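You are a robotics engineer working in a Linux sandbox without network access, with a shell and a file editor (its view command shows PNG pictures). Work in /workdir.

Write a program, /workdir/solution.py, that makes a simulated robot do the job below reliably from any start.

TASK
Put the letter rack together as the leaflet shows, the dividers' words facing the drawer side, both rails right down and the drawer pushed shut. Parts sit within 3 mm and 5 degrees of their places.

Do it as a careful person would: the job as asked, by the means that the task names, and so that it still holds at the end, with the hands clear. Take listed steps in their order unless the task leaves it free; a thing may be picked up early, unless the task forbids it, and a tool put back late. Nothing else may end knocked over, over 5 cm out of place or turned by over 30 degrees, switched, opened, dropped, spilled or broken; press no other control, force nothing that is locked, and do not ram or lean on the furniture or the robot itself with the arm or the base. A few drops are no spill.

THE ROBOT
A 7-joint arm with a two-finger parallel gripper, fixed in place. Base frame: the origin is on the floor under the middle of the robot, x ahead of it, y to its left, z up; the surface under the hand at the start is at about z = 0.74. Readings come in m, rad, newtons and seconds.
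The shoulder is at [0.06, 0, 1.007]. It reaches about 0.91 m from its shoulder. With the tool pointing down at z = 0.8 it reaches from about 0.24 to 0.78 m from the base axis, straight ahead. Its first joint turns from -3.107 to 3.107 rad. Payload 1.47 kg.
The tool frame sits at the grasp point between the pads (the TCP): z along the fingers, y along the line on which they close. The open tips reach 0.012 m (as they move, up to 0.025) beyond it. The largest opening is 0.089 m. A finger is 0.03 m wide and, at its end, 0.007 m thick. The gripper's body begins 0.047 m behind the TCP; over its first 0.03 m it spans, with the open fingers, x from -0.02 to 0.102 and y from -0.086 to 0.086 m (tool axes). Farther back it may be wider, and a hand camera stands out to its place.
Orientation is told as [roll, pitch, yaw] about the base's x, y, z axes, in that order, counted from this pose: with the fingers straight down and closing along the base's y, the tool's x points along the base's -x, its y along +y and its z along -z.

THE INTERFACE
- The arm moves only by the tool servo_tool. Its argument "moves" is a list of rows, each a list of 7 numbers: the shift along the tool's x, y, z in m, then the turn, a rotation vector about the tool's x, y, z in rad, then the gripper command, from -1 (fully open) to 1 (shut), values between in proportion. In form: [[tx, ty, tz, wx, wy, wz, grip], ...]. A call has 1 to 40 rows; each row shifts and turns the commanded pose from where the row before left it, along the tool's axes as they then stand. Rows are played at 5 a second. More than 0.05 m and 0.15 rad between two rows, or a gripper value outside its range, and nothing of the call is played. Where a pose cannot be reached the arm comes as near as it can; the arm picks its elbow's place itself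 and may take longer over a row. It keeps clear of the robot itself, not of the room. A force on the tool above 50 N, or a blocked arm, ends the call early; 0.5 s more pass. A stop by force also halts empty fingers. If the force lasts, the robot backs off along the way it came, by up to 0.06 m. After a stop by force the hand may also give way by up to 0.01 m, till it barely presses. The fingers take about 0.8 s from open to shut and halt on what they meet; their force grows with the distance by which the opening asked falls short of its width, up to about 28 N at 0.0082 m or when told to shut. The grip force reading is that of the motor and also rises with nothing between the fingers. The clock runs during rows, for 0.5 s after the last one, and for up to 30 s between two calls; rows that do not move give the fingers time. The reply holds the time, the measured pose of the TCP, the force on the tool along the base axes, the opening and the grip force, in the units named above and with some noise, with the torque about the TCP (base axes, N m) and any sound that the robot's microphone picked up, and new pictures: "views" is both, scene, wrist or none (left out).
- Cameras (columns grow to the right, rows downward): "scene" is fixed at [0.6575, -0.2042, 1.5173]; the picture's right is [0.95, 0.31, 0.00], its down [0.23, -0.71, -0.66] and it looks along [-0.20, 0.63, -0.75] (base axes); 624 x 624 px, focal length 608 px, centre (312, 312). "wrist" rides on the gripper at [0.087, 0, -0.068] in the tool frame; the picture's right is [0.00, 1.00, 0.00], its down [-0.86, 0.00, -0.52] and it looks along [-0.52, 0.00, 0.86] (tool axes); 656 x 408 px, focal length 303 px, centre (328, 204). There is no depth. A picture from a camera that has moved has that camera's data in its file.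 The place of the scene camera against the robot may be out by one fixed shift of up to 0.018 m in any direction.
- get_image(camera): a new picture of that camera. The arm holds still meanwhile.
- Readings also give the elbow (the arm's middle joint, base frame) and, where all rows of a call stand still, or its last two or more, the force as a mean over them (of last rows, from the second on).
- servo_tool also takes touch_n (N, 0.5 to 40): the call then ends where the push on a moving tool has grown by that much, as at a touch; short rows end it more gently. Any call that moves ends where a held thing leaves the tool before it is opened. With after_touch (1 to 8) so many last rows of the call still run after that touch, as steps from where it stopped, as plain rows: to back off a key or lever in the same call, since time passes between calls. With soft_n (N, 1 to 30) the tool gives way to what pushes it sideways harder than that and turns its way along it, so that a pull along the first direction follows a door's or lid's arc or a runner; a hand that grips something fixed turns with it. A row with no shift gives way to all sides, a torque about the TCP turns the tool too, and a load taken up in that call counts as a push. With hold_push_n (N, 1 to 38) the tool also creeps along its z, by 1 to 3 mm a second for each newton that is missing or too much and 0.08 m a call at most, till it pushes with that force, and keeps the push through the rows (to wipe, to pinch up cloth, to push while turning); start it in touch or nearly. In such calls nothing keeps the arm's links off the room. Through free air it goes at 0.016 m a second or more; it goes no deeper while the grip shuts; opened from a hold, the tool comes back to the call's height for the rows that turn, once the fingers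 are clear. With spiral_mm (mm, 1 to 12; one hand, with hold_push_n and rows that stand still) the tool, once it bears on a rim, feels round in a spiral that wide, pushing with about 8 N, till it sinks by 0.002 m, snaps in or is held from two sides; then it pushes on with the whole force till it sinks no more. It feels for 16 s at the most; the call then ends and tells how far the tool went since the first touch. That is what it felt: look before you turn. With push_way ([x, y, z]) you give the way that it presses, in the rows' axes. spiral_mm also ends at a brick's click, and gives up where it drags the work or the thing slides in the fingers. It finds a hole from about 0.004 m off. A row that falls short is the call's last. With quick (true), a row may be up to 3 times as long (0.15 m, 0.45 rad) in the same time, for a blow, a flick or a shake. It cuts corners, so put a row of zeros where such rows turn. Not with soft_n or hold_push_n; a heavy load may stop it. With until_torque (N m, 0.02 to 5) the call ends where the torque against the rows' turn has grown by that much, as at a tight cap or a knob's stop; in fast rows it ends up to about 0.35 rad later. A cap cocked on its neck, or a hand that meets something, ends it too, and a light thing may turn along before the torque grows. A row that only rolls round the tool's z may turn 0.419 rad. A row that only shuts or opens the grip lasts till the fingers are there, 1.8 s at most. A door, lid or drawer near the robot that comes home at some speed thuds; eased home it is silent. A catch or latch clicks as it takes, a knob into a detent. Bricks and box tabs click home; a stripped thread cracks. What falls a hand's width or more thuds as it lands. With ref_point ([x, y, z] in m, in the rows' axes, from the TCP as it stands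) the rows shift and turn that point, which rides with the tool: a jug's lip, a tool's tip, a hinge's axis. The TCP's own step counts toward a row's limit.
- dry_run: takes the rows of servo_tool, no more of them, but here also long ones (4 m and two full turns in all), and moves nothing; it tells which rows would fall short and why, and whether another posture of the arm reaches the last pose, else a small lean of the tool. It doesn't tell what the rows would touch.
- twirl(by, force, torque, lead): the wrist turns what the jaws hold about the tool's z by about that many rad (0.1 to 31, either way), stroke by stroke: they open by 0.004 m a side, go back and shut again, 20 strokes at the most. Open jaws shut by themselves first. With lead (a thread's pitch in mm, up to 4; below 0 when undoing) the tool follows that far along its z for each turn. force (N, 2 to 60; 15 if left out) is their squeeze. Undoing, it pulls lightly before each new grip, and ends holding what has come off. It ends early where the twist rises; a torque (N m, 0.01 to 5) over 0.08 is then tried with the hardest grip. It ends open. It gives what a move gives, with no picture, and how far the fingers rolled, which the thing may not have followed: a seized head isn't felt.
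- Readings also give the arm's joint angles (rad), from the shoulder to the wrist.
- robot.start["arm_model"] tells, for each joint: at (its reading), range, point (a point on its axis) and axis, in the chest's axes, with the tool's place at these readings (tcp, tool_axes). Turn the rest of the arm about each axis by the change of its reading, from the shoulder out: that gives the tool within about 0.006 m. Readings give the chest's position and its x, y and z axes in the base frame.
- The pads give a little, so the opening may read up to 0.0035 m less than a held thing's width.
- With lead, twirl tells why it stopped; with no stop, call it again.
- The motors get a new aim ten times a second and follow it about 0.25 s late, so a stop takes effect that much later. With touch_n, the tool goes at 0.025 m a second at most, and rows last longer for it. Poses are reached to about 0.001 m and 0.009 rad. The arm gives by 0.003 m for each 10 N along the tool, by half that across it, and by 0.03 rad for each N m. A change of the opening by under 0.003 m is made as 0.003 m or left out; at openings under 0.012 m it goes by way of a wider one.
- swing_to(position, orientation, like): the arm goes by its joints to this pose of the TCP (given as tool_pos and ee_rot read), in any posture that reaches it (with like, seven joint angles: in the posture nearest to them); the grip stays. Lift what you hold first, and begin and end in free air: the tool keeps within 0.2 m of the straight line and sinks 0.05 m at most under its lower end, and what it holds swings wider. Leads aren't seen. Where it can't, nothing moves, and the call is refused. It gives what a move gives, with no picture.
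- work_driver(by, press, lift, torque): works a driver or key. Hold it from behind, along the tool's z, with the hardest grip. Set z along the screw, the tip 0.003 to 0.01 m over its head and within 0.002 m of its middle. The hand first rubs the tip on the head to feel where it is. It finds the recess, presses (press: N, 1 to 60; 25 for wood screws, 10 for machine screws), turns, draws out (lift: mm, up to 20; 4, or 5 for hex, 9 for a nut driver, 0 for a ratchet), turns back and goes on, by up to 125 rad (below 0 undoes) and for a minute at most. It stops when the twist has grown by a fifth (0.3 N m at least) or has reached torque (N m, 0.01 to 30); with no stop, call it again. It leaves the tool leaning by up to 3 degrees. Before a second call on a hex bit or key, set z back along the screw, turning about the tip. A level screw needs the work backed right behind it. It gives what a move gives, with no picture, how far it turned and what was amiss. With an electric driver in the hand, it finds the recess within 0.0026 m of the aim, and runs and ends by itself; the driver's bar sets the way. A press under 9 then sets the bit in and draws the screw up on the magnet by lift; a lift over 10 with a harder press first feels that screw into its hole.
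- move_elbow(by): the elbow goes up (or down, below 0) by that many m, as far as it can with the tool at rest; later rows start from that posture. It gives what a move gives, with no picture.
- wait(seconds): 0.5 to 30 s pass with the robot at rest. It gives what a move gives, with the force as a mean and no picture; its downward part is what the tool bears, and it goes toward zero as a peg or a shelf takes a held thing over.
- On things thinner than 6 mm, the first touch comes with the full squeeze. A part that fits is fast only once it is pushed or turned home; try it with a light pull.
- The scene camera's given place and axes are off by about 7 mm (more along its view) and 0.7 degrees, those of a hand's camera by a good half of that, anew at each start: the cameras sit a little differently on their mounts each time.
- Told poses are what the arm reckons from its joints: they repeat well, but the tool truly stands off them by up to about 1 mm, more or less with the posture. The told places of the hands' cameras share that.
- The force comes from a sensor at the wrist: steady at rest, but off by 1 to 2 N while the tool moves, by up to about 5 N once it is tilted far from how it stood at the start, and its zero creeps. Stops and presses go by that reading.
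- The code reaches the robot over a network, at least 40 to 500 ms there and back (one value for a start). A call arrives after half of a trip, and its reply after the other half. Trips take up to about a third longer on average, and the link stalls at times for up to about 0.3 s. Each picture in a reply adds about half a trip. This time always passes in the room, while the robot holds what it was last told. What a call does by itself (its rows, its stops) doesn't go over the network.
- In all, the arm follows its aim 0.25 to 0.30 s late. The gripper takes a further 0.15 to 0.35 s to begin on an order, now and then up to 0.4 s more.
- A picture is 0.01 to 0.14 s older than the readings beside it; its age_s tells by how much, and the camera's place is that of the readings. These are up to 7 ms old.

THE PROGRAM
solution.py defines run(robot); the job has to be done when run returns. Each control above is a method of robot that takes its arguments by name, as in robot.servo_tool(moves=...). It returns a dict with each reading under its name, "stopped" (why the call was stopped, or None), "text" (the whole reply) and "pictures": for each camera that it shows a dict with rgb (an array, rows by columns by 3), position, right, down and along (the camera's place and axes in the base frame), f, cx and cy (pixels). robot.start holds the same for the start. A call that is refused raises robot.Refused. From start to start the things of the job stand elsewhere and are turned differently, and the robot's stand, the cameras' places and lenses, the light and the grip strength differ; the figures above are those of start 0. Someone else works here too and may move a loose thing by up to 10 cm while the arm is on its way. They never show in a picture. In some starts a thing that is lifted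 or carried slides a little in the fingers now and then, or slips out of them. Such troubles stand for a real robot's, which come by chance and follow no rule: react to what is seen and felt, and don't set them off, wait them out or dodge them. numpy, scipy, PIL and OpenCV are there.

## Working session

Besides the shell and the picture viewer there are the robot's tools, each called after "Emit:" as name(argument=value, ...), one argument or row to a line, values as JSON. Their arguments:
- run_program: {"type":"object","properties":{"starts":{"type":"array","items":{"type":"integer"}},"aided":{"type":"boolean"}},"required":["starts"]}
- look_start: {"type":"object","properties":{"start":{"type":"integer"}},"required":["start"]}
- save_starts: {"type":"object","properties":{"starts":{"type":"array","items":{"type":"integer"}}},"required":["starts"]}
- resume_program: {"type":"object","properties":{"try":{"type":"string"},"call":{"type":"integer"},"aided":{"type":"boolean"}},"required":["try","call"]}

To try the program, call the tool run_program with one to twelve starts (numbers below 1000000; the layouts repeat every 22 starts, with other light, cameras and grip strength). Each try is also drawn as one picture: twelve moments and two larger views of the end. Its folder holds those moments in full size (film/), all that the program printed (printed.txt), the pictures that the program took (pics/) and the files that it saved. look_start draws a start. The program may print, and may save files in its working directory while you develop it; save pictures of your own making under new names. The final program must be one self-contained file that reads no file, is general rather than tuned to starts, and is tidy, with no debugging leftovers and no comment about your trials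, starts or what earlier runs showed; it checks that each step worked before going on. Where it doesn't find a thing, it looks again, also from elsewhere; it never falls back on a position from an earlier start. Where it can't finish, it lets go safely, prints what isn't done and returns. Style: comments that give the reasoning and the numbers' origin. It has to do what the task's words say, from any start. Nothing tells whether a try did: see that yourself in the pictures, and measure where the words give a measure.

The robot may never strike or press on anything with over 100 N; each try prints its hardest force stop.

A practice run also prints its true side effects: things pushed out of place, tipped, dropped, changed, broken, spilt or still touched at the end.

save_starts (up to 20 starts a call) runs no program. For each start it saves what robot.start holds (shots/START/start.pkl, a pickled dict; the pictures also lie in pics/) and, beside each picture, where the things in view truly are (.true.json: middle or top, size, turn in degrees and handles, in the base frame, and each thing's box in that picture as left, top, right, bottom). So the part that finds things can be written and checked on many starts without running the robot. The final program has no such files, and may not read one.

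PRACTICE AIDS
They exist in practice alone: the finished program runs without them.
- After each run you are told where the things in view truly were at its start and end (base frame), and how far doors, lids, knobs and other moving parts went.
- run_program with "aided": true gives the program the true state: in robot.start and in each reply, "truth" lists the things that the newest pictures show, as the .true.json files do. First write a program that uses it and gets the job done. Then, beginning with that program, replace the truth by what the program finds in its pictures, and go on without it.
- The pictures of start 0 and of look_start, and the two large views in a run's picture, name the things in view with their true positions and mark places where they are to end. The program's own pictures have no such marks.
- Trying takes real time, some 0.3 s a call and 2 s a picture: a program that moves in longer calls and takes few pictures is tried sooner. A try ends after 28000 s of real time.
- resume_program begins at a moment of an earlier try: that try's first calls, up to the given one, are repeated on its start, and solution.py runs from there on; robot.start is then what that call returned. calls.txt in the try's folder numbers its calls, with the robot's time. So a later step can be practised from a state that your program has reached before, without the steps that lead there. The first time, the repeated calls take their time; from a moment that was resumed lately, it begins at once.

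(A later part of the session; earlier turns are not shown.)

```bash
cd /workdir && cat src/c_vision.py
```

```text
# ----------------------------------------------------------------------------
# Seeing: a coarse search over the table, then a fit of the shapes' edges.
# ----------------------------------------------------------------------------

# Colours as limits on log(R/G), log(B/G) and log(G), all relative to the table's wood,
# which takes out the light and the camera's cast. A row (a, b, g, c) asks that
# a log(R/G) + b log(B/G) + g log(G) > c; each limit lies midway to the nearest other colour.
COLOURS = {"blue": [(0, 1, 0, 0.45), (-1, 0, 0, 0.2), (0, 0, -1, -0.35)],
           "green": [(-1, 0, 0, 0.22), (-1, -1, 0, 0.2)],
           "yellow": [(0, -1, 0, 0.27), (-1, 0, 0, -0.25)],
           "red": [(1, 0, 0, 0.32)],
           "brown": [(2, 2, 0, 0.09), (1, 0, 0, -0.15), (-1, 0, 0, -0.35), (0, 0, -0.5, -0.05)],
           "white": [(0, 1, 0, 0.13), (-1, 0, 0, 0.05), (0, 0, 1, 0.1)],
           "pale": [(-2, 0, 0, 0.07), (1, 0, 0, -0.35), (0, -1, 0, -0.22)],
           "wood": [(1, 0, 0, -0.15), (-1, 0, 0, -0.17), (0, 1, 0, -0.25), (-1, -1, 0, -0.12), (0, 0, 1, -1.0)]}

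GAMMA = 2.2                                   # light against a picture's grey values
CELL = 3 * MM                                 # the search's grid

# How far a pose may be from what is expected: along x, y, z, then about x, y, z.
ROUGH = np.array([10 * MM] * 3 + [1 * DEG, 1 * DEG, 5 * DEG])                  # before calibrating
STANDING = np.array([10 * MM, 10 * MM, 0.5 * MM, 0.15 * DEG, 0.15 * DEG, 5 * DEG])
UPRIGHT = np.array([10 * MM, 10 * MM, 1 * MM, 1.5 * DEG, 0.3 * DEG, 5 * DEG])      # a plate with play
ANYHOW = np.array([10 * MM] * 3 + [10 * DEG] * 3)
SEATED = np.array([3 * MM, 3 * MM, 3 * MM, 2 * DEG, 2 * DEG, 2 * DEG])
HELD = np.array([1 * MM, 0.5 * MM, 0.2 * MM, 0.5 * DEG, 0.15 * DEG, 0.5 * DEG])  # the pads close along y
FIXED = np.full(6, 1e-7)
MOUNT = np.array([4 * MM] * 3 + [0.5 * DEG] * 3 + [0.006])    # the camera on the hand; focal length
TRUST = 10.0                                  # per px squared: an edge is found to 0.2 or 0.3 px
JITTER = np.array([0.3 * MM] * 3 + [0.06 * DEG] * 3)          # a told pose against the true one


class View:
    """A picture of the wrist camera, with the hand's pose and opening at that time."""

    def __init__(self, picture, tool, opening):
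        self.raw = picture["rgb"].astype(np.float32)
        self.focal = picture["f"]
        self.centre = np.array([picture["cx"], picture["cy"]]) - 0.5     # as an array index
        self.tool = tool
        self.hand = hand_shape(round(opening / MM)).solids[-6:]
        self.jitter = np.zeros(6)
        self.light = self.rgb = None

    def balance(self, wood):
        """Scale the colours so that the table's wood is 1. A lens blurs light, not grey
        values, so edges are sought in the light; else bright things would seem larger."""
        self.light = cv2.GaussianBlur(((self.raw + 1) / np.float32(wood)) ** GAMMA, (0, 0), 0.6)
        self.rgb = self.light ** (1 / GAMMA)
        return self

    def tints(self):
        logs = np.log(cv2.GaussianBlur(self.rgb, (0, 0), 0.7))
        return np.dstack([logs[..., 0] - logs[..., 1], logs[..., 2] - logs[..., 1], logs[..., 1]])

    def colour(self, name):
        """From 0 to 1: how surely each pixel has this colour."""
        limits = np.float32(COLOURS[name])
        return np.clip((self.tints() @ limits[:, :3].T - limits[:, 3]).min(-1) / 0.1 + 0.5, 0, 1)

    def contains(self, pixels, border=4):
        return ((pixels > border) & (pixels < np.array(self.raw.shape[1::-1]) - 1 - border)).all(-1)


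def sample(image, pixels, how=cv2.INTER_LINEAR):
    """The image's values at an array of pixel places, which has two or three axes."""
    grid = np.float32(pixels if pixels.ndim == 3 else pixels[:, None])
    values = cv2.remap(image, grid[..., 0], grid[..., 1], how, borderMode=cv2.BORDER_REPLICATE)
    return values if pixels.ndim == 3 else values[:, 0]


def nearest_edges(image, pixels, normals, window):
    """Along each normal: the distance (px) to the likeliest colour step, and its contrast."""
    reach = np.arange(-window - 1.5, window + 1.6, 0.5)
    line = pixels[:, None] + reach[:, None] * normals[:, None]
    beside = (normals[:, ::-1] * [-1, 1])[:, None]
    profile = sum(sample(image, line + k * beside, cv2.INTER_CUBIC) for k in (-1, 0, 1)) / 3
    slope, reach = size(profile[:, 2:] - profile[:, :-2]), reach[1:-1]
    peaks = (slope[:, 1:-1] >= slope[:, 2:]) & (slope[:, 1:-1] > slope[:, :-2])
    brightness = np.maximum(profile[:, 2:-2].mean(-1), 0.03)
    contrast = peaks * slope[:, 1:-1] / (GAMMA * brightness ** (1 - 1 / GAMMA))     # in grey values
    merit = np.sqrt(contrast) * np.exp(-0.5 * (reach[1:-1] / window) ** 2)
    rows, best = np.arange(len(pixels)), merit.argmax(1) + 1
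    left, top, right = (slope[rows, best + k] for k in (-1, 0, 1))
    offset = reach[best] + 0.25 * (left - right) / np.minimum(left - 2 * top + right, -1e-6)
    return offset, contrast[rows, best - 1]


class Eyes:
    def __init__(self, picture, tool):
        # The camera's place is always reckoned from the tool's: its own told place wanders
        # against that by a millimetre or two, which would move what the hand holds.
        axes = np.column_stack([picture["right"], picture["down"], picture["along"]])
        self.lens = inverse(tool) @ pose(Rotation.from_matrix(axes).as_matrix(), picture["position"])
        self.mount = np.zeros(7)              # the error of that, see MOUNT
        self.things = []                      # all that may hide something

    def camera(self, view):
        return view.tool @ self.lens @ step(self.mount[:6] + view.jitter)

    def project(self, view, points):
        """Pixel places of points in the base frame, and the points in the camera's frame."""
        local = carry(inverse(self.camera(view)), points)
        focal = view.focal * (1 + self.mount[6])
        return focal * local[..., :2] / np.maximum(local[..., 2:], 1 * MM) + view.centre, local

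    def in_sight(self, view, points, things):
        """Which points are in the picture and behind neither the fingers nor the things."""
        seen = view.contains(self.project(view, points)[0])
        eye = self.camera(view)[:3, 3]
        # A thing shrinks a little so as not to hide its own edges; the fingers grow,
        # so that their edges are not taken for a part's.
        bodies = [(view.tool, view.hand, 1.5 * MM)]
        bodies += [(t.place(view.tool), t.shape.solids, -0.15 * MM) for t in things if t.at is not None]
        for place, solids, grow in bodies:
            back = inverse(place)
            local, local_eye = carry(back, points), carry(back, eye)
            for solid in solids:
                seen[seen] = ~solid.hides(local[seen], local_eye, grow)
        return seen

    def plan_view(self, views, cue, grid):
        """A cue's strength over a level grid of points, as the views' mean."""
        total, count = 0, 0
        for view in views:
            pixels = self.project(view, grid)[0]
            coarse = grid[::4, ::4]
            seen = self.in_sight(view, coarse.reshape(-1, 3), []).reshape(coarse.shape[:2])
            seen = np.kron(seen, np.ones((4, 4), np.float32))[:grid.shape[0], :grid.shape[1]]
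            if cue == "edge":
                flat = sample(view.rgb, pixels)
                gx, gy = (cv2.Sobel(flat, -1, *order) / 8 for order in ((0, 1), (1, 0)))
                across = ((gx + 1j * gy) ** 2).sum(-1)
                # Clear edges count alike, whatever their contrast; wood grain stays under 0.04.
                strength = -across / (np.abs(across) + 0.06 ** 2)
            else:
                # Where another divider is in the way, the picture says nothing either way.
                own = view.colour(cue)
                other = sum(view.colour(name) for name in DIVIDER_TOPS if name != cue)
                strength = sample(np.clip(2 * own + other * (cue in DIVIDER_TOPS), 0, 2) - 1, pixels)
            total, count = total + strength * seen, count + seen
        mean = ndimage.gaussian_filter(total / np.maximum(count, 1), 1.2)
        return mean[::2, ::2].astype(np.complex64)

    def search(self, shape, views, middle, reach, count):
        """The likeliest poses of an upright shape with its foot at middle's height."""
        extent = max(size(points[:, :2]).max() for _, points, _ in shape.cues)
        cells = fft.next_fast_len(int(2 * (reach + extent) / CELL))
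        line = (np.arange(2 * cells) - cells) * CELL / 2
        level = np.stack(np.meshgrid(line, line, [0.0], indexing="ij"), -1)[:, :, 0] + middle
        spectra = [fft.fft2(self.plan_view(views, cue, level + [0, 0, points[0, 2]]))
                   for cue, points, _ in shape.cues]
        yaws = np.arange(0, shape.span + 1e-6, CELL / extent)
        best, best_yaw = np.full((cells, cells), -np.inf), np.zeros((cells, cells))
        for yaw in yaws:
            product = 0
            for spectrum, (cue, points, weights) in zip(spectra, shape.cues):
                index = np.round(carry(turn(z=yaw), points)[:, :2] / CELL).astype(int)
                pattern = np.zeros((cells, cells), np.complex64)
                np.add.at(pattern, tuple(index.T), weights * (np.exp(2j * yaw) if cue == "edge" else 1))
                product = product + spectrum * fft.fft2(pattern).conj()
            score = fft.ifft2(product).real
            best_yaw[score > best] = yaw
            best = np.maximum(best, score)
        level = level[::2, ::2]
        peaks = (best == ndimage.maximum_filter(best, 7)) & (size(level - middle) < reach)
        order = np.argsort(-best[peaks])[:count]
        best /= sum(np.abs(weights).sum() for _, _, weights in shape.cues)
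        return [(shift(*level[peaks][k]) @ turn(z=best_yaw[peaks][k]), best[peaks][k]) for k in order]

    def evidence(self, view, colour):
        """For each pixel: 1 if it has the colour and no known part accounts for that, 0 if
        it tells nothing, as a finger or a known thing may be in the way, else -1."""
        image = 2 * view.colour(colour) - 1
        bodies = [(view.tool, view.hand, True)]
        bodies += [(t.place(view.tool), t.shape.solids, next(iter(t.shape.paint), None) == colour)
                   for t in self.things if t.at is not None]
        covered = np.zeros((2, *image.shape), np.uint8)
        for place, solids, blind in bodies:
            for solid in solids:
                pixels, local = self.project(view, carry(place, solid.corners))
                if local[:, 2].min() > 10 * MM:
                    cv2.fillConvexPoly(covered[int(blind)], cv2.convexHull(np.int32(pixels.round())), 1)
        hidden, blind = (cv2.dilate(layer, np.ones((3, 3))) for layer in covered)
        return np.pad((np.maximum(image, hidden - 1.0) * (1 - blind))[8:-8, 8:-8], 8).astype(np.float32)

    def vote(self, views, images, points):
        """The mean of the views' images at an array of points with three axes."""
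        return np.mean([sample(image, self.project(view, points)[0]) for view, image in zip(views, images)], 0)

    def hunt(self, shape, views, grid, count):
        """The likeliest poses of a part that lies anyhow among the grid's points. Many
        random poses are tried, and the best climb on until their dots show their colour."""
        random = np.random.default_rng(0)
        middle = next(iter(shape.paint.values())).mean(0)
        sharp = {colour: [self.evidence(view, colour) for view in views] for colour in shape.paint}

        def dots(axes, places, colour):
            return (shape.paint[colour] - middle) @ axes.transpose(0, 2, 1) + places[:, None]

        def score(axes, places, blur):
            total = 0
            for colour, images in sharp.items():
                points = dots(axes, places, colour)
                sunk = (grid[..., 2].min() - points[..., 2].min(1)).clip(0)
                images = [cv2.GaussianBlur(image, (0, 0), blur) for image in images]
                total = total + self.vote(views, images, points).mean(1) - sunk / (20 * MM)
            return total / len(sharp)

        odds = (self.vote(views, next(iter(sharp.values())), grid).ravel() - 0.2).clip(0) ** 3
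        if odds.sum() == 0:
            return []
        places = random.choice(grid.reshape(-1, 3), 30000, p=odds / odds.sum(dtype=float))
        axes = Rotation.random(len(places), random).as_matrix()
        scores = score(axes, places, 3)
        for spread, climbers in zip(np.geomspace(1, 0.05, 24), np.geomspace(400, 60, 24).astype(int)):
            best = np.argsort(-scores)[:climbers].repeat(16)
            steps = random.normal(size=(len(best), 6)) * spread * (np.arange(len(best)) % 16 > 0)[:, None]
            axes = Rotation.from_rotvec(12 * DEG * steps[:, 3:]).as_matrix() @ axes[best]
            places = places[best] + 8 * MM * steps[:, :3]
            scores = score(axes, places, 1 + 2 * spread)
            best = scores.reshape(-1, 16).argmax(1) + 16 * np.arange(climbers)
            axes, places, scores = axes[best], places[best], scores[best]
        points = np.hstack([dots(axes, places, colour) for colour in sharp])
        kept = []
        for k in np.argsort(-scores):
            if all(cKDTree(points[other]).query(points[k])[0].max() > 10 * MM for other in kept):
                kept.append(k)
        # Colour hardly tells a rail's top from its foot, nor a cup's: the edges have to.
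        return [(pose(axes[k], places[k]) @ turn(y=flip) @ shift(*-middle), scores[k])
                for k in kept[:count] for flip in (0, np.pi)]

    def match(self, view, thing, others, window):
        """The thing's edge points that the view shows: their numbers, their normals in the
        picture, and the distances and contrasts of the colour steps found there."""
        shape, place = thing.shape, thing.place(view.tool)
        points = carry(place, shape.points)
        seen = self.in_sight(view, points, others)
        if shape.span == 0:
            # A round thing's upright lines show only where the line of sight grazes it.
            sight = (carry(inverse(place), self.camera(view)[:3, 3]) - shape.points)[:, :2]
            facing = (sight * shape.points[:, :2]).sum(1) / size(sight) / size(shape.points[:, :2])
            seen &= (shape.ways[:, 2] == 0) | (np.abs(facing) < np.sin(5 * DEG))
        index = np.flatnonzero(seen)
        if len(index) == 0:
            return index, np.zeros((0, 2)), np.zeros(0), np.zeros(0)
        pixels = self.project(view, points[index])[0]
        ways = self.project(view, carry(place, shape.points + shape.ways * 0.1 * MM)[index])[0] - pixels
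        ways /= size(ways)[:, None] + 1e-12
        normals = ways[:, ::-1] * [-1, 1]
        # Edges less than 3 px apart blur into one another and would pull each other.
        a, b = cKDTree(pixels).query_pairs(4.0, output_type="ndarray").T
        apart = np.abs(((pixels[a] - pixels[b]) * normals[a]).sum(1))
        clash = (apart > 0.7) & (apart < 3) & (np.abs((ways[a] * ways[b]).sum(1)) > 0.8)
        keep = np.ones(len(index), bool)
        keep[a[clash]] = keep[b[clash]] = False
        if not keep.any():
            return index[keep], normals[keep], np.zeros(0), np.zeros(0)
        return (index[keep], normals[keep]) + nearest_edges(view.light, pixels[keep], normals[keep], window)

    def fit(self, loose, views, windows=(5, 3, 2, 1.5), calibrate=False):
        """Move things so that their edges lie on the pictures'. loose maps each thing to
        its leeway. With calibrate the camera's mount is found as well. Gives, for each
        thing, the share of its visible edge points that then lie on a clear edge."""
        things = list(loose)
        others = things + [t for t in self.things if t not in loose]
        bodies = [(k, thing, body, seat) for k, thing in enumerate(things)
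                  for body, seat in [(thing, np.eye(4)), *thing.riders.items()]]
        starts = [t.at for t in things]
        mount_at = 6 * len(things)
        # With one view the told pose's error cannot be told from the things' poses.
        leeway = np.concatenate([*loose.values(), MOUNT if calibrate else np.full(7, 1e-7),
                                 *[JITTER if len(views) > 1 else FIXED] * len(views)])
        expected = np.r_[np.zeros(mount_at), self.mount * (not calibrate), np.zeros(6 * len(views))]
        state = np.r_[np.zeros(mount_at), self.mount, np.zeros(6 * len(views))]

        def adopt():
            for k, thing in enumerate(things):
                thing.at = starts[k] @ step(state[6 * k:])
            self.mount = state[mount_at:mount_at + 7].copy()
            for k, view in enumerate(views):
                view.jitter = state[mount_at + 7 + 6 * k:][:6].copy()

        adopt()
        for window in windows:
            slopes, misses, weights = [np.zeros((0, len(state)))], [np.zeros(0)], [np.zeros(0)]
            for v, view in enumerate(views):
                for k, thing, body, seat in bodies:
                    index, normals, miss, contrast = self.match(view, body, others, window)
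                    own, place = carry(seat, body.shape.points[index]), thing.place(view.tool)
                    pixels, local = self.project(view, carry(place, own))
                    # How many pixels the point moves along its normal for each m in camera axes.
                    outward = ((pixels - view.centre) * normals).sum(1)
                    rate = np.column_stack([view.focal * normals, -outward]) / local[:, 2:]
                    own_rate = rate @ self.camera(view)[:3, :3].T @ place[:3, :3]
                    by_camera = -np.hstack([rate, np.cross(local, rate)])
                    slope = np.zeros((len(index), len(state)))
                    slope[:, 6 * k:6 * k + 6] = np.hstack([own_rate, np.cross(own, own_rate)])
                    slope[:, mount_at:mount_at + 7] = np.column_stack([by_camera, outward])
                    slope[:, mount_at + 7 + 6 * v:][:, :6] = by_camera * (not thing.held)
                    slopes.append(slope * leeway)
                    misses.append(miss)
                    weights.append(np.clip((contrast - 0.03) / 0.12, 0, 1) * body.shape.say(index))
            slopes, misses, weights = map(np.concatenate, (slopes, misses, weights))
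            change = np.zeros(len(state))
            for scale in (window / 2, window / 3, window / 4, window / 5, window / 5):
                # Cauchy weights, narrowing, so that shadows and grain lose their say.
                trust = TRUST * weights / (1 + ((misses - slopes @ change) / scale) ** 2) ** 2
                change = np.linalg.solve((slopes.T * trust) @ slopes + np.eye(len(state)),
                                         slopes.T @ (trust * misses) + (expected - state) / leeway)
            state = state + change * leeway
            adopt()
        shares = [self.agreement(thing, views, others) for thing in things]
        for view in views:
            view.jitter = np.zeros(6)
        return shares

    def agreement(self, thing, views, others):
        """The share of a thing's visible edge points that lie on a clear edge."""
        found = [self.match(view, body, others, 1.5) for view in views for body in (thing, *thing.riders)]
        good = sum(((np.abs(miss) < 0.7) & (contrast > 0.05)).sum() for _, _, miss, contrast in found)
        return good / (sum(len(index) for index, *_ in found) + 10)
```

```bash
cd /workdir && cat src/d_arm.py src/e_bench.py
```

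```text
# ----------------------------------------------------------------------------
# Moving: straight lines for short moves, arcs round the shoulder for long ones.
# ----------------------------------------------------------------------------

DOWN = pose(np.diag([-1.0, 1, -1]))           # the tool's axes where ee_rot reads zero
OUTWARD = pose(np.diag([1.0, -1, -1]))        # fingers down, the camera on the +x side
FULL_OPENING = 0.089
SPIN_LIMIT = 2.6                              # joint 7 ends at 3.05 rad; the elbow's sway takes the rest


class Trouble(Exception):
    """A step did not work out; the text says how."""


class Arm:
    def __init__(self, robot):
        self.robot = robot
        start = robot.start
        self.shoulder = np.array(start["chest position"]) + start["arm_model"]["point"][1]
        self.read(start)
        self.aim = self.tool                  # the commanded pose, from which rows count
        self.grip = -1.0
        self.free_force = self.force

    def read(self, reply):
        self.reply = reply
        self.tool = pose(Rotation.from_euler("xyz", reply["ee_rot"]).as_matrix(), reply["tool_pos"]) @ DOWN
        self.opening = reply["opening"]
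        self.force = np.array(reply.get("mean force", reply["wrist_force"]))
        self.stopped = reply.get("stopped")

    def slack(self, T):
        """How much farther the arm could stretch at this pose. From the arm's model: the
        wrist lies 0.247 m behind the TCP and 0.076 m off its axis, 0.649 m out at most."""
        wrist = T[:3, 3] - 0.247 * T[:3, 2] - self.shoulder
        lengthwise = wrist @ T[:3, 2]
        return 0.649 - np.hypot(lengthwise, size(wrist - lengthwise * T[:3, 2]) - 0.076)

    def bearing(self, point):
        """The direction and the level distance of a point from the shoulder."""
        x, y = (point - self.shoulder)[:2]
        return np.arctan2(y, x), np.hypot(x, y)

    def radial(self, direction, distance, z):
        """An upright frame at that place, its x pointing away from the shoulder."""
        return shift(*self.shoulder[:2]) @ turn(z=direction) @ shift(distance, 0, z)

    def to_polar(self, T):
        """Direction, distance, height, two angles of lean, and the spin about the fingers.
        The spin is 0 with the camera outward, which is the middle of joint 7's range."""
        direction, distance = self.bearing(T[:3, 3])
        local = turn(z=-direction) @ T @ OUTWARD
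        axis = np.cross([0, 0, 1], local[:3, 2])
        lean = axis / (size(axis) + 1e-12) * np.arctan2(size(axis), local[2, 2])
        return np.array([direction, distance, T[2, 3], *lean[:2], heading(turn(*-lean) @ local)])

    def from_polar(self, polar):
        return self.radial(*polar[:3]) @ turn(*polar[3:5]) @ turn(z=polar[5]) @ OUTWARD

    def reaches(self, T):
        return self.slack(T) > 6 * MM and abs(self.to_polar(T)[5]) < SPIN_LIMIT

    def move(self, *goals, pace=25 * MM, rest=0, **options):
        """Go straight through the goals, by pace in each row. Tells whether it got there."""
        path = [self.aim]
        for goal in goals:
            here = path[-1]
            change = between(here, goal)
            # A turn counts as the way of a point 0.2 m off.
            count = int(np.ceil(max(size(change[:3]), 0.2 * size(change[3:]), 1e-9) / pace))
            path += [blend(here, goal, (k + 1) / count) for k in range(count)]
        path += [path[-1]] * rest
        for first in range(0, len(path) - 1, 40):
            piece = path[first:first + 41]
            rows = [[*between(a, b).tolist(), self.grip] for a, b in zip(piece, piece[1:])]
            self.read(self.robot.servo_tool(moves=rows, **options))
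            self.aim = piece[-1]
            if self.stopped:
                self.aim = self.where_stopped(piece)
                return False
        return True

    def where_stopped(self, path):
        """The commanded pose after a stop: on the path after a touch, else as measured."""
        if "row's line" not in self.stopped:
            return self.tool
        fine = [blend(a, b, share) for a, b in zip(path, path[1:]) for share in np.linspace(0, 1, 21)]
        return min(fine, key=lambda T: size(T[:3, 3] - self.tool[:3, 3]))

    def rest(self, **options):
        """Stand still in free air, for a steady force reading or a picture. The count of
        the commanded pose drifts by a millimetre or two, so it is drawn to the measured one."""
        self.move(rest=2, **options)
        self.aim = blend(self.aim, self.tool, 0.5)
        self.free_force = self.force

    def push(self, way):
        """The force (N) with which the tool bears along a direction."""
        return (self.free_force - self.force) @ way

    def nudge(self, way, **options):
        return self.move(shift(*way) @ self.aim, **options)

    def feel(self, *goals, force=6.0, pace=5 * MM):
        """Go through the goals, but stop at a touch. Tells whether the way was free."""
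        return self.move(*goals, pace=pace, touch_n=force)

    def trim(self, goal, point, ways):
        """Go to a pose so that a point of the load is true along the given ways. The motors'
        aims come in steps of 1 mm and half a degree, so it may take a few small tries."""
        in_hand = carry(inverse(goal), point)
        if not self.feel(goal):
            return False
        for _ in range(4):
            miss = (point - carry(self.tool, in_hand)) @ ways.T
            if np.abs(miss).max() < 0.3 * MM:
                break
            if not self.nudge(0.8 * miss @ ways):
                return False
        return True

    def open_to(self, opening):
        self.grip = float(1 - 2 * opening / FULL_OPENING)
        self.move(rest=1)


# ----------------------------------------------------------------------------
# The bench: what stands where, how to find it, and how to get round it.
# ----------------------------------------------------------------------------

TABLE = 0.74                                  # the table's height, as the task gives it
RACK_TOP = 0.175                              # the tallest divider ends 164 mm above it


class Bench:
    def __init__(self, robot):
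        self.arm = Arm(robot)
        self.eyes = Eyes(robot.start["pictures"]["wrist"], self.arm.tool)
        self.wood = None
        self.table = TABLE
        # The scene camera is aimed at the work, which tells where to look first.
        scene = robot.start["pictures"]["scene"]
        way = np.array(scene["along"])
        self.ahead = self.arm.bearing(scene["position"] + way * (TABLE - scene["position"][2]) / way[2])[0]
        self.middle = self.arm.radial(self.ahead, 0.55, TABLE)[:3, 3]

        rail, tray = rail_shape(), tray_shape()
        self.base = Thing("base", base_shape())
        self.dividers = [Thing(f"{colour} divider", divider_shape(colour, top))
                         for colour, top in DIVIDER_TOPS.items()]
        self.rails = [Thing("first rail", rail), Thing("second rail", rail)]
        self.drawer = Thing("drawer", drawer_shape())
        self.cup = Thing("pen cup", cup_shape())
        self.trays = [Thing("divider tray", tray), Thing("fittings tray", tray)]
        self.parts = [*self.dividers, *self.rails, self.drawer, self.cup]         # in the leaflet's order
        self.things = self.eyes.things = [self.base, *self.parts, *self.trays]
        self.seats = self.base.riders
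        self.overview = []                    # the first pictures, which show where the table is bare
        self.bumped = False                   # whether the hand met something that it did not expect

    @property
    def load(self):
        return next((part for part in self.parts if part.held), None)

    def lose(self, thing):
        """Note that a thing has to be looked for, round the place where it was."""
        if thing.at is not None:
            thing.last = thing.place(self.arm.tool)[:3, 3]
        thing.at, thing.held = None, False

    # -- getting about --------------------------------------------------------

    def room(self, tool, opening, spare=(), limit=20 * MM):
        """The least gap between the hand with its load and all else but the spared things."""
        moving = [(tool, hand_shape(round(opening / MM)))]
        moving += [(tool @ t.at, t.shape) for t in self.things if t.held and t not in spare]
        fixed = [t for t in self.things if t.at is not None and not t.held and t not in spare]
        for place, shape in moving:
            limit = min(limit, carry(place, shape.skin)[:, 2].min() - self.table)
            for thing in fixed:
                relative = inverse(thing.at) @ place
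                limit = thing.shape.gap(carry(relative, shape.skin), limit)
                limit = shape.gap(carry(inverse(relative), thing.shape.skin), limit)
        return limit

    def lowest(self, tool):
        """The height over the table of the lowest point of the hand and its load."""
        shapes = [(tool, hand_shape(0))] + [(tool @ t.at, t.shape) for t in self.things if t.held]
        return min(carry(place, shape.skin)[:, 2].min() for place, shape in shapes) - self.table

    def routes(self, start, end, levels):
        """Ways between two polar poses: at each level direct, or round a corner."""
        for level in levels:
            up, down = self.raised(start, max(level, start[2])), self.raised(end, max(level, end[2]))
            for turning, drawing in ((0.5, 0.5), (0.7, 0), (1, 0), (0.3, 1), (0, 1)):
                corner = up + (down - up) * [turning, drawing, 1, 0.5, 0.5, drawing]
                stops = [start, up, self.raised(corner, max(up[2], down[2])), down, end]
                path = []
                for a, b in zip(stops, stops[1:]):
                    # Rows of 25 mm or 0.12 rad at most, the arc round the shoulder included.
                    count = int(np.ceil(size((b - a) * [0.7, 1, 1, 0.25, 0.25, 0.22]) / 0.025))
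                    path += [self.arm.from_polar(a + (b - a) * (k + 1) / count) for k in range(count)]
                yield path

    def travel(self, goal):
        """Go to a pose through free air. Things may have been moved unseen, so the empty
        hand goes far only above everything, and a load goes slowly, feeling its way."""
        arm = self.arm
        change = between(arm.aim, goal)
        level = min(arm.aim[2, 3], goal[2, 3])
        far = size(change[:3]) > 0.13 or size(change[3:]) > 0.5
        if far and not self.load or self.bumped or any(thing.at is None for thing in self.things):
            level = max(T[2, 3] + RACK_TOP - self.lowest(T) for T in (arm.aim, goal))
        needed = min(12 * MM, *(self.room(T, arm.opening) - 1 * MM for T in (arm.aim, goal)))
        for path in self.routes(arm.to_polar(arm.aim), arm.to_polar(goal), level + np.arange(0, 0.25, 0.03)):
            if all(arm.slack(T) > 2 * MM and self.room(T, arm.opening) >= needed for T in path):
                if not (arm.feel(*path, pace=35 * MM) if self.load else arm.move(*path, pace=35 * MM)):
                    self.bumped = "left the tool" not in arm.stopped
                    raise Trouble(f"the hand was stopped on its way ({arm.stopped})")
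                return
        raise Trouble("there is no free way for the hand")

    def within_reach(self, T):
        polar = self.arm.to_polar(T)
        return self.arm.from_polar(self.raised(polar, polar[2]))

    def raised(self, polar, z):
        """The same polar pose at another height, drawn in until it is within reach."""
        polar = np.r_[polar[:2], z, polar[3:]]
        while self.arm.slack(self.arm.from_polar(polar)) < 6 * MM and polar[1] > 0.3:
            polar[1] -= 5 * MM
        return polar

    # -- looking --------------------------------------------------------------

    def look(self):
        self.arm.rest(views="wrist")
        view = View(self.arm.reply["pictures"]["wrist"], self.arm.tool, self.arm.opening)
        return view if self.wood is None else view.balance(self.wood)

    def viewpoint(self, point, distance, spin, lean):
        """The tool's pose that has the point a little above the picture's middle, clear of
        the fingers. These lean outward by lean, or by as much more as the reach demands."""
        direction, out = self.arm.bearing(point)
        in_hand = carry(self.eyes.lens, [0, -0.1 * distance, distance])
        for extra in np.arange(0, 0.9, 0.05):
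            goal = self.arm.from_polar([direction, out, point[2], 0, -lean - extra, spin]) @ shift(*-in_hand)
            if self.arm.slack(goal) > 20 * MM:
                break
        # A long load may hang down among the things.
        return self.within_reach(shift(z=max(0, RACK_TOP - self.lowest(goal))) @ goal)

    def look_at(self, point, distance, spin=0.0, lean=0.0):
        self.travel(self.viewpoint(point, distance, spin, lean))
        return self.look()

    def look_from(self, point, distance, side):
        """A picture of a point, with the camera as far to one side of it as it can get."""
        goals = [self.viewpoint(point, distance, spin, lean)
                 for spin in np.arange(-2.4, 2.5, 0.3) for lean in (0, 0.2)]
        goals = [T for T in goals if self.arm.bearing(T[:3, 3])[1] > 0.27]
        self.travel(max(goals, key=lambda T: (T @ self.eyes.lens)[:3, 3] @ side))
        return self.look()

    def look_round(self, point, distance, spins):
        """Pictures of a point from several sides, beginning with the nearest."""
        spin = self.arm.to_polar(self.arm.aim)[5]
        return [self.look_at(point, distance, each) for each in sorted(spins, reverse=bool(spin > 0))]

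    def survey(self, distance=0.68):
        """Three pictures of the table, side by side, from high enough to clear all on it."""
        start = self.arm.bearing(self.arm.tool[:3, 3])[0]
        views = []
        for offset in sorted((-0.5, 0.0, 0.5), reverse=bool(start > self.ahead)):
            point = self.arm.radial(self.ahead + offset, distance, self.table)[:3, 3]
            views.append(self.look_at(point, 0.44, lean=0.6))
        if self.wood is None:
            # The middle rows of these pictures show mostly bare table.
            self.wood = np.median(np.concatenate([v.raw[200:300, 220:440].reshape(-1, 3) for v in views]), 0)
        return [view.balance(self.wood) for view in views]

    def footings(self, thing):
        """The heights (mm) at which a thing may stand, its usual one first."""
        if thing not in self.parts:
            return [0]
        return [TRAY_FLOOR + (thing in self.dividers), 0, TRAY_BLOCK, BASE_TOP - TAB, BASE_TOP]

    def leeway(self, thing):
        return UPRIGHT if thing in self.dividers + self.rails else STANDING

    def spot(self, thing, views, middle, reach, footings=None, tries=3, leeway=None):
        """Search the views for a thing that stands round middle. Tells whether it was found."""
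        before, thing.at = thing.at, None
        twins = [t for t in self.things if t.shape is thing.shape and t.at is not None and not t.held]
        found = []
        for footing in footings or self.footings(thing):
            level = np.r_[middle[:2], self.table + footing * MM]
            for place, score in self.eyes.search(thing.shape, views, level, reach, tries + len(twins)):
                if score > 0.2 and all(size(place[:2, 3] - twin.at[:2, 3]) > 15 * MM for twin in twins):
                    thing.at = place
                    share = self.eyes.fit({thing: self.leeway(thing) if leeway is None else leeway}, views)[0]
                    found.append((score * share, share, thing.at))
        merit, share, thing.at = max(found, key=lambda entry: entry[0], default=(0, 0, None))
        print(f"  spot {thing.name}: {np.round(sorted(m for m, *_ in found)[:-5:-1], 2)} {share:.2f}") #D
        if merit < (0.3 if thing is self.base else 0.22) or share < 0.5:
            thing.at = before
            return False
        return True

    def calibrate(self, views):
        """Find how the camera sits on the hand from views of the base from all round."""
        leeway = STANDING + [0, 0, 2 * MM, 0, 0, 0]
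        self.base.at = shift(*self.base.at[:2, 3], TABLE) @ turn(z=heading(self.base.at))
        share = self.eyes.fit({self.base: leeway}, views, (10, 8, 6, 4, 3, 2, 1.5, 1.5), calibrate=True)[0]
        print(f"  calibrate {share:.2f} {np.round(self.eyes.mount / MM, 1)} table {self.base.at[2, 3]:.4f}") #D
        if share < 0.7:
            self.eyes.mount = np.zeros(7)
            raise Trouble("the pictures of the base do not agree")
        self.table = self.base.at[2, 3]

    def find_all(self):
        """Find the base, calibrate the camera on it, then find the trays and what they hold."""
        views = self.survey()
        if not any(self.spot(self.base, [view], self.middle, 0.35, tries=2, leeway=ROUGH)
                   for view in (views[1], views[0], views[2])):
            views = self.survey(0.55)
            if not any(self.spot(self.base, [view], self.middle, 0.45, leeway=ROUGH) for view in views):
                raise Trouble("the base is not to be seen")
        rounds = self.look_round(carry(self.base.at, [0, 0, BASE_TOP * MM]), 0.34, (-1.9, 0, 1.9))
        self.calibrate(views + rounds)
        self.overview = views + rounds
        # Seen from the robot, the dividers are left of the base, the other parts right.
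        direction = self.arm.bearing(self.base.at[:3, 3])[0]
        left, right = (self.arm.radial(direction + side, 0.66, self.table)[:3, 3] for side in (0.5, -0.5))
        tray = self.trays[1]
        # In the second round it is known what hides what.
        for thing in [tray, *self.parts] * 2:
            if thing.at is None:
                inside = thing not in self.dividers and tray.at is not None
                thing.last = left if thing in self.dividers else tray.at[:3, 3] if inside else right
                self.spot(thing, views, thing.last, 0.16 if inside else 0.25, self.footings(thing)[:1])

    def face_robot(self, part):
        """Of a flat part's two like poses, take the one whose -y side is toward the robot."""
        if part.at[:2, 1] @ (part.at[:2, 3] - self.arm.shoulder[:2]) < 0:
            part.at = part.at @ turn(z=np.pi)

    def place_tray(self):
        """The dividers' tray hardly shows against the table, but it lies under their row,
        with its middle 12 mm behind theirs."""
        first = self.dividers[0]
        self.face_robot(first)
        middle = np.mean([divider.at[:2, 3] for divider in self.dividers], 0)
        self.trays[0].at = shift(*middle, self.table) @ turn(z=heading(first.at)) @ shift(y=12 * MM)

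    def review(self):
        """After a bump: look whether all things still are where they were."""
        views = self.survey()
        self.bumped = False
        for thing in self.things:
            if thing.at is not None and not thing.held and thing not in (*self.seats, self.trays[0]):
                if self.eyes.fit({thing: self.leeway(thing)}, views)[0] < 0.55:
                    self.lose(thing)

    def find(self, thing):
        """Look for a thing round the place where it was, and then over the whole table."""
        if not self.load:
            self.arm.open_to(FULL_OPENING)
        views = self.look_round(np.r_[thing.last[:2], self.table + 30 * MM], 0.36, (-1.2, 1.2))
        if not (self.spot(thing, views, thing.last, 0.16)
                or self.spot(thing, views + self.survey(), self.middle, 0.5, tries=6)):
            raise Trouble(f"the {thing.name} is not to be seen")
        print(f"  found {thing.name}", (thing.at[:3, 3] - thing.last) / MM, (thing.at[2, 3] - self.table) / MM) #D

    def on_table(self, points, views):
        """Which points on the table's level show as bare table, or lie under the base."""
        bare = self.base.shape.bounds.gap(carry(inverse(self.base.at), points + [0, 0, 20 * MM])) < 15 * MM
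        for view in views:
            wood = sample(view.colour("wood"), self.eyes.project(view, points)[0]) > 0.5
            bare |= wood & self.eyes.in_sight(view, points, [self.base])
        return bare
```

```bash
cd /workdir && cat src/f_job.py src/g_parts.py
```

```text
# ----------------------------------------------------------------------------
# Step 1: the base must stand within easy reach, with room for the drawer.
# ----------------------------------------------------------------------------

UPRIGHT_REACH = 0.705                         # how far out a divider can be lifted upright
RECESS = np.array([RECESS_X, RECESS_Y, 0]) * MM
MOUTH_X = sum(MOUTH_XS) / 2
BASE_OUTLINE = along(oblong((-BASE_X, BASE_X), (-BASE_Y, BASE_Y), 0), 10)[0]
# The floor space of the whole drawer in front of its opening, with a finger on each side.
DRAWER_WAY = along(oblong((MOUTH_X - 48, MOUTH_X + 48), (-BASE_Y - 108, -BASE_Y), 0), 10)[0]


def tray_gap(points, tray_at):
    """The least level distance of the points from a tray (below 0: they overlap it)."""
    beyond = np.abs(carry(inverse(tray_at), points)[:, :2]) - np.array([TRAY_X, TRAY_Y]) * MM
    return (size(beyond.clip(0)) + beyond.max(1).clip(max=0)).min()


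def trail(base_at, way):
    """The base's pose after its recess was drawn along a short way. It swings like a
    trailer; 0.1 m is the mean arm of the friction under it."""
    lever = base_at[:3, :3] @ RECESS
    angle = np.cross(lever, way)[2] / (0.1 ** 2 + lever @ lever)
    return shift(*way) @ base_at @ shift(*RECESS) @ turn(z=angle) @ shift(*-RECESS)


class Setup(Bench):
    def __init__(self, robot):
        super().__init__(robot)
        self.pulls = 0
        self.tray_shift = np.zeros(3)         # how far the hand has slid the dividers' tray

    def in_tray(self):
        """The dividers that stand in their tray."""
        return [d for d in self.dividers if d not in self.seats and not d.held
                and tray_gap(d.at[None, :3, 3], self.trays[0].at) < 0]

    def tray_pull(self):
        """The shift of the dividers' tray that brings all of them within upright reach."""
        waiting = [self.arm.bearing(d.at[:3, 3]) for d in self.in_tray()]
        direction, distance = max(waiting, key=lambda bearing: bearing[1], default=(0, 0))
        return carry(turn(z=direction), [min(0, UPRIGHT_REACH - distance), 0, 0])

    def want_of_room(self, base_at, trays, margin):
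        """By how much (m) a place for the base falls short of what the other steps need."""
        distance = self.arm.bearing(base_at[:3, 3])[1]
        way = carry(base_at, DRAWER_WAY)
        out = size((way - self.arm.shoulder)[:, :2])
        floor = np.vstack([carry(base_at, BASE_OUTLINE), way])
        # Beyond 0.58 m the leaning hand is near the end of its reach; the leaflet begins
        # at about 0.75 m; inside 0.22 m the arm is folded too tightly.
        wants = [distance - 0.58, out.max() - 0.72, 0.22 - out.min()]
        wants += [10 * MM - tray_gap(floor, tray) for tray in trays]
        # The wrist cannot turn far enough to put the drawer in from the far side.
        away = wrap(heading(base_at) + np.pi / 2 - self.arm.bearing(way.mean(0))[0])
        wants.append(0.1 * (abs(away) - SPIN_LIMIT + 0.2))
        return sum(max(0, want + margin) for want in wants)

    def best_pull(self, trays):
        """The straight pull at the recess that leaves the base best placed."""
        arm, pulls = self.arm, []
        inward = arm.bearing(self.base.at[:3, 3])[0] + np.pi
        farthest = size((carry(self.base.at, BASE_OUTLINE) - arm.shoulder)[:, :2]).max()
        for direction in inward + np.arange(-180, 180, 6) * DEG:
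            way = carry(turn(z=direction), [10 * MM, 0, 0])
            at, scrape = self.base.at, 0
            for count in range(1, 26):
                at = trail(at, way)
                outline = carry(at, BASE_OUTLINE)
                # It must brush neither the trays nor the leaflet, which is close behind it.
                scrape = max(scrape, size((outline - arm.shoulder)[:, :2]).max() - max(farthest, 0.72),
                             *(8 * MM - tray_gap(outline, tray.at) for tray in self.trays))
                cost = self.want_of_room(at, trays, 25 * MM) + 3 * scrape + 0.03 * count * size(way)
                pulls.append((cost, count * way, outline))
        for cost, way, outline in sorted(pulls, key=lambda pull: pull[0])[:150]:
            if self.on_table(outline, self.overview).mean() > 0.9:
                print(f"  pull {np.round(way / MM)} cost {cost / MM:.0f}") #D
                return way
        raise Trouble("the table has no room for the base")

    def tray_places(self):
        """Where the trays are, and where the dividers' one is going to be."""
        return [tray.at for tray in self.trays] + [shift(*self.tray_pull()) @ self.trays[0].at]

    def cramped(self):
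        # A place that was good enough to begin with is not given up for a small want.
        return self.want_of_room(self.base.at, self.tray_places(), -8 * MM * bool(self.seats)) > 0

    def bring_base(self):
        self.pulls += 1
        if self.pulls > 10:
            raise Trouble("the base could not be brought to a free place")
        self.pull_base(self.best_pull(self.tray_places()))

    def pull_base(self, way):
        """Draw the base along by its recess, with the shut fingers as a pin in it."""
        arm, base = self.arm, self.base
        floor = carry(base.at, RECESS + [0, 0, (BASE_TOP - RECESS_DEPTH + 0.5) * MM])
        direction, distance = arm.bearing(floor)
        # The tips, 30 by 13 mm, have 14 mm of play across and 8 mm along their width.
        play = 12 * MM * way / size(way)
        arm.open_to(0)
        for lean in np.arange(0, 0.7, 0.05):
            for spin in sorted((np.pi / 2, -np.pi / 2), key=lambda a: abs(a - arm.to_polar(arm.aim)[5])):
                pin = arm.from_polar([direction, distance, floor[2], 0, -lean, spin]) @ shift(z=-tip_length(0))
                above, pulled = shift(z=25 * MM) @ pin, shift(*way + play) @ pin
                path = [above] + [blend(pin, pulled, share) for share in np.linspace(0, 1, 12)]
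                if all(arm.reaches(T) and self.room(T, 0, spare=[base]) > 8 * MM for T in path):
                    self.travel(above)
                    arm.rest()
                    arm.feel(pin, force=4, pace=2 * MM)
                    if arm.tool[2, 3] < pin[2, 3] + 3 * MM:
                        self.drag(pulled)
                        gone = (arm.tool - pin)[:3, 3] @ way / (way @ way) - size(play) / size(way)
                        for _ in range(10):
                            base.at = trail(base.at, gone * way / 10)
                    arm.move(shift(*-play / 3 + 5 * MM * UP) @ arm.aim, shift(z=35 * MM) @ arm.aim)
                    guess = base.at #D
                    view = self.look_at(carry(base.at, [0, 0, BASE_TOP * MM]), 0.3, spin)
                    if not self.spot(base, [view], base.at[:3, 3], 0.15, tries=2):
                        self.lose(base)
                        raise Trouble("the base did not come along")
                    print("  against the guess", between(guess, base.at) / [MM, MM, MM, DEG, DEG, DEG]) #D
                    return
        raise Trouble("the base is out of reach")

    def drag(self, goal):
        """Pull on to the goal. The recess is shallow, so the tips are kept pressed on its
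        floor. The base slides at about 10 N; a brief jolt is no reason to end, a standstill is."""
        arm = self.arm
        while True:
            start = arm.tool
            there = arm.move(shift(*(goal - arm.aim)[:2, 3]) @ arm.aim, pace=4 * MM, hold_push_n=6, touch_n=25)
            print("    pulled", arm.stopped and arm.stopped[:50], arm.force, (arm.tool - start)[:3, 3] / MM) #D
            arm.aim = arm.tool
            if there or size((arm.tool - start)[:2, 3]) < 2 * MM:
                return


# ----------------------------------------------------------------------------
# What all parts have in common: taking one, lining it up, and easing it in.
# ----------------------------------------------------------------------------

UNITS = np.array([MM, MM, MM, DEG, DEG, DEG])

# The ways in which a part can slide between the pads: along the tool's x and z (mm), and
# about its y (degrees).
SLIDES = np.stack(np.meshgrid(np.arange(-7, 7.1, 0.5), np.arange(-5, 21), np.arange(-9, 9.1, 0.75)), -1).reshape(-1, 3)
SLID = np.array([shift(x * MM, 0, z * MM) @ turn(y=pitch * DEG) for x, z, pitch in SLIDES])


def grasp(x, y, tips, width, spin, lean=0.0):
    """The tool's pose in a part's frame, with the fingertips round (x, y, tips), all in mm.
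    spin turns the camera from +x; lean tilts the wrist away from the camera's side."""
    return (shift(x * MM, y * MM, tips * MM) @ turn(z=spin) @ turn(y=-lean) @ OUTWARD
            @ shift(z=-tip_length(width * MM)))


class Handling(Setup):
    def __init__(self, robot):
        super().__init__(robot)
        self.hold = None                      # the grasp by which the load was taken
        self.askew = False                    # whether the load may have moved from that

    def roomiest(self, options, poses, spare, enough=5 * MM):
        """The first option that leaves the hand enough room, else the one with the most.
        poses gives, for an option, the tool's poses with their openings."""
        best, most = None, -1 * MM
        for option in options:
            if all(self.arm.reaches(T) for T, _ in poses(option)):
                room = min(self.room(T, opening, spare, enough) for T, opening in poses(option))
                if room > most:
                    best, most = option, room
                if room == enough:
                    break
        print(f"  room {most / MM:.1f}", *([] if best is None else [self.arm.to_polar(T)[3:] for T, _ in poses(best)[1:]])) #D
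        if best is None:
            raise Trouble("the hand has no room")
        return best

    def choose(self, part, grasps, places, opening, release):
        """A grasp that suits both where the part is and one of its places on the base."""
        def poses(option):
            hold, place = option
            pick = part.at @ hold
            return (pick, opening), (shift(z=20 * MM) @ pick, opening), (self.base.at @ place @ hold, release)
        return self.roomiest([(hold, place) for hold in grasps for place in places], poses, [part])[0]

    def inspect(self, part, hold, aside):
        """Measure a part from two sides just before it is taken. Gives the first view."""
        before = part.at #D
        views = []
        for offset, back in ((shift(*aside), 0.11), (shift(), 0.07)):
            self.travel(self.within_reach(part.at @ offset @ hold @ shift(z=-back)))
            views.append(self.look())
            facing = part.at
            share = self.eyes.fit({part: self.leeway(part)}, views)[0]
            if share < 0.6:
                print(f"  inspect {part.name} {share:.2f} poor") #D
                part.at = facing
                if not self.spot(part, views, part.at[:3, 3], 25 * MM, [(part.at[2, 3] - self.table) / MM], 2):
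                    self.lose(part)
                    raise Trouble(f"the {part.name} is not where it was")
                part.at = part.like(facing)
        print(f"  inspect {part.name} {share:.2f}", between(before, part.at) / UNITS) #D
        return views[0]

    def take(self, part, hold, approach=35 * MM):
        arm = self.arm
        goal = part.at @ hold
        if not arm.feel(goal @ shift(z=-approach), goal):
            self.lose(part)
            raise Trouble(f"the fingers met something over the {part.name}")
        arm.open_to(0)
        print(f"  took {part.name}: opening {arm.opening / MM:.1f}", arm.force) #D
        if not self.grips(part):
            self.lose(part)
            raise Trouble(f"the fingers missed the {part.name}")
        # The pads centre and square the part; the other ways it stays as it stood.
        astray = between(goal, arm.tool) * [1, 0, 1, 0, 1, 0]
        part.at, part.held = inverse(hold @ step(astray)), True
        self.hold, self.askew = hold, False

    def grips(self, part):
        """Whether the opening suits the part; the pads give by up to 3.5 mm."""
        return -4 < self.arm.opening / MM - part.width < 2

    def lift(self, part, height=18 * MM):
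        if not self.arm.nudge(height * UP, pace=4 * MM):
            raise Trouble(f"the {part.name} did not come up ({self.arm.stopped})")

    def let_go(self, part, opening):
        self.arm.open_to(opening)
        part.at, part.held = part.place(self.arm.tool), False

    def has_slid(self, part, view):
        """Whether the held part has moved between the pads; if so, note its likeliest pose.
        The camera sees that plane edge-on, so only a clearly better match counts."""
        scores = self.eyes.scan(view, part, view.tool @ SLID @ part.at)
        near = (np.abs(SLIDES) <= [1, 1.5, 1]).all(1)
        best = np.argmax(scores - 0.02 * size(SLIDES / [1, 2, 1]))
        print(f"  scan {scores[near].max():.2f} +{scores[best] - scores[near].max():.2f}", SLIDES[best]) #D
        if scores[best] < scores[near].max() + 0.9:
            return False
        part.at = SLID[best] @ part.at
        return True

    def set_down(self, part):
        """Stand the held part on the nearest free bit of table; the fingers stay round it."""
        arm = self.arm
        here = part.place(arm.tool)
        offsets = np.stack(np.meshgrid(*[np.arange(-0.3, 0.31, 0.02)] * 2), -1).reshape(-1, 2)
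        for offset in offsets[np.argsort(size(offsets))]:
            spot = shift(*here[:2, 3] + offset, self.table) @ turn(z=heading(here))
            goal, foot = spot @ inverse(part.at), carry(spot, part.shape.bounds.corners * [1.2, 1.2, 0])
            if (arm.reaches(shift(z=30 * MM) @ goal) and arm.bearing(goal[:3, 3])[1] > 0.3
                    and self.room(shift(z=12 * MM) @ goal, arm.opening + 10 * MM) > 11 * MM
                    and self.on_table(foot, self.overview).all()):
                break
        else:
            raise Trouble(f"there is no room to set the {part.name} down")
        self.travel(shift(z=20 * MM) @ goal)
        arm.rest()
        touched = not arm.feel(shift(z=-8 * MM) @ goal, force=3, pace=2 * MM)
        print("  set down", between(spot, part.place(arm.tool)) / UNITS, arm.force - arm.free_force) #D
        if not (touched and self.grips(part) and arm.tool[2, 3] < goal[2, 3] + 14 * MM):
            raise Trouble(f"the {part.name} did not meet the table")
        self.let_go(part, (part.width + 8) * MM)
        part.at = shift(*part.at[:2, 3], self.table) @ turn(z=heading(part.at))

    def regrip(self, part):
        """Take a part afresh: on the table it stands level, at a height that is known."""
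        self.set_down(part)
        self.take(part, self.hold, 0)
        self.lift(part)

    def hand_for(self, part, place):
        """The tool's pose that puts the held part at a pose in the base's frame."""
        return self.base.at @ place @ inverse(part.at)

    def off(self, part, place):
        """How far (mm, degrees) a part is from a pose in the base's frame."""
        return between(self.base.at @ place, part.place(self.arm.tool)) / UNITS

    def sight(self, part):
        """Measure the held part and the base in one picture, so that the errors of the
        camera and of the arm cancel between them."""
        view = self.look()
        if not self.grips(part):
            raise Trouble(f"the {part.name} has left the fingers")
        before = part.at, self.base.at
        leeway = HELD[[1, 0, 2, 4, 3, 5]] if part is self.drawer else HELD
        shares = self.eyes.fit({part: leeway, self.base: STANDING}, [view])
        print("  sight", np.round(shares, 2), "part", between(before[0], part.at) / UNITS, "base", between(before[1], self.base.at) / UNITS) #D
        if shares[1] < 0.45:
            self.base.at = before[1]
            self.lose(self.base)
            raise Trouble("the base is not where it was")
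        if self.has_slid(part, view) or shares[0] < 0.4:
            raise Trouble(f"the {part.name} has slid in the fingers")

    def line_up(self, part, place, point, axes):
        """Bring the held part to a pose on the base, with a point of it (mm) exactly
        right along the base's axes that are named."""
        arm = self.arm
        self.travel(shift(z=35 * MM) @ self.hand_for(part, place))
        self.sight(part)
        if not arm.feel(shift(z=30 * MM) @ self.hand_for(part, place),
                        shift(z=4 * MM) @ self.hand_for(part, place)):
            raise Trouble(f"the {part.name} was stopped on its way down ({arm.stopped})")
        self.sight(part)
        if not arm.trim(self.hand_for(part, place), carry(self.base.at @ place, np.array(point) * MM),
                        self.base.at[:3, axes].T):
            raise Trouble(f"the {part.name} was stopped near its place ({arm.stopped})")

    def ease_in(self, part, way, distance, slides):
        """Advance the held part along way. Where it bears on a rim, keep a light push
        and slide it aside (mm, in the base's axes) until the push goes."""
        arm = self.arm
        goal = shift(*distance * way) @ arm.aim
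        if arm.feel(goal, force=3, pace=1 * MM) and arm.push(way) < 1.5:
            return
        left = max(0.0, (goal[:3, 3] - arm.aim[:3, 3]) @ way)
        slides, slide, push = iter(slides), np.zeros(3), 0
        while self.grips(part):
            if push < 2:
                left = max(0.0, left - 1 * MM)
            else:
                slide = next(slides, None)
                if slide is None:
                    break
            aside = self.base.at[:3, :3] @ slide * MM
            if not arm.move(shift(*aside - left * way) @ goal, pace=0.5 * MM, rest=2):
                break
            push = arm.push(way)
            print(f"    left {left / MM:.1f} push {push:.1f} slide {slide}", arm.force - arm.free_force) #D
            if left == 0 and push < 1.5:
                return
        raise Trouble(f"the {part.name} does not find its way in")

    def check(self, part, seat, views):
        """Look whether a part that was let go is in its place: within the task's 3 mm and
        5 degrees, with some of that kept back for the error of looking."""
        self.seats.pop(part, None)
        part.at = self.base.at @ seat
        share = self.eyes.fit({part: SEATED / 4, self.base: STANDING}, views)[0]
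        miss = self.off(part, seat)
        print(f"  CHECK {part.name} {share:.2f}", miss) #D
        if share < 0.4 or size(miss[:3]) > 2.5 or size(miss[3:5]) > 3:
            self.lose(part)
            raise Trouble(f"the {part.name} is not in its place")
        self.seats[part] = seat
```

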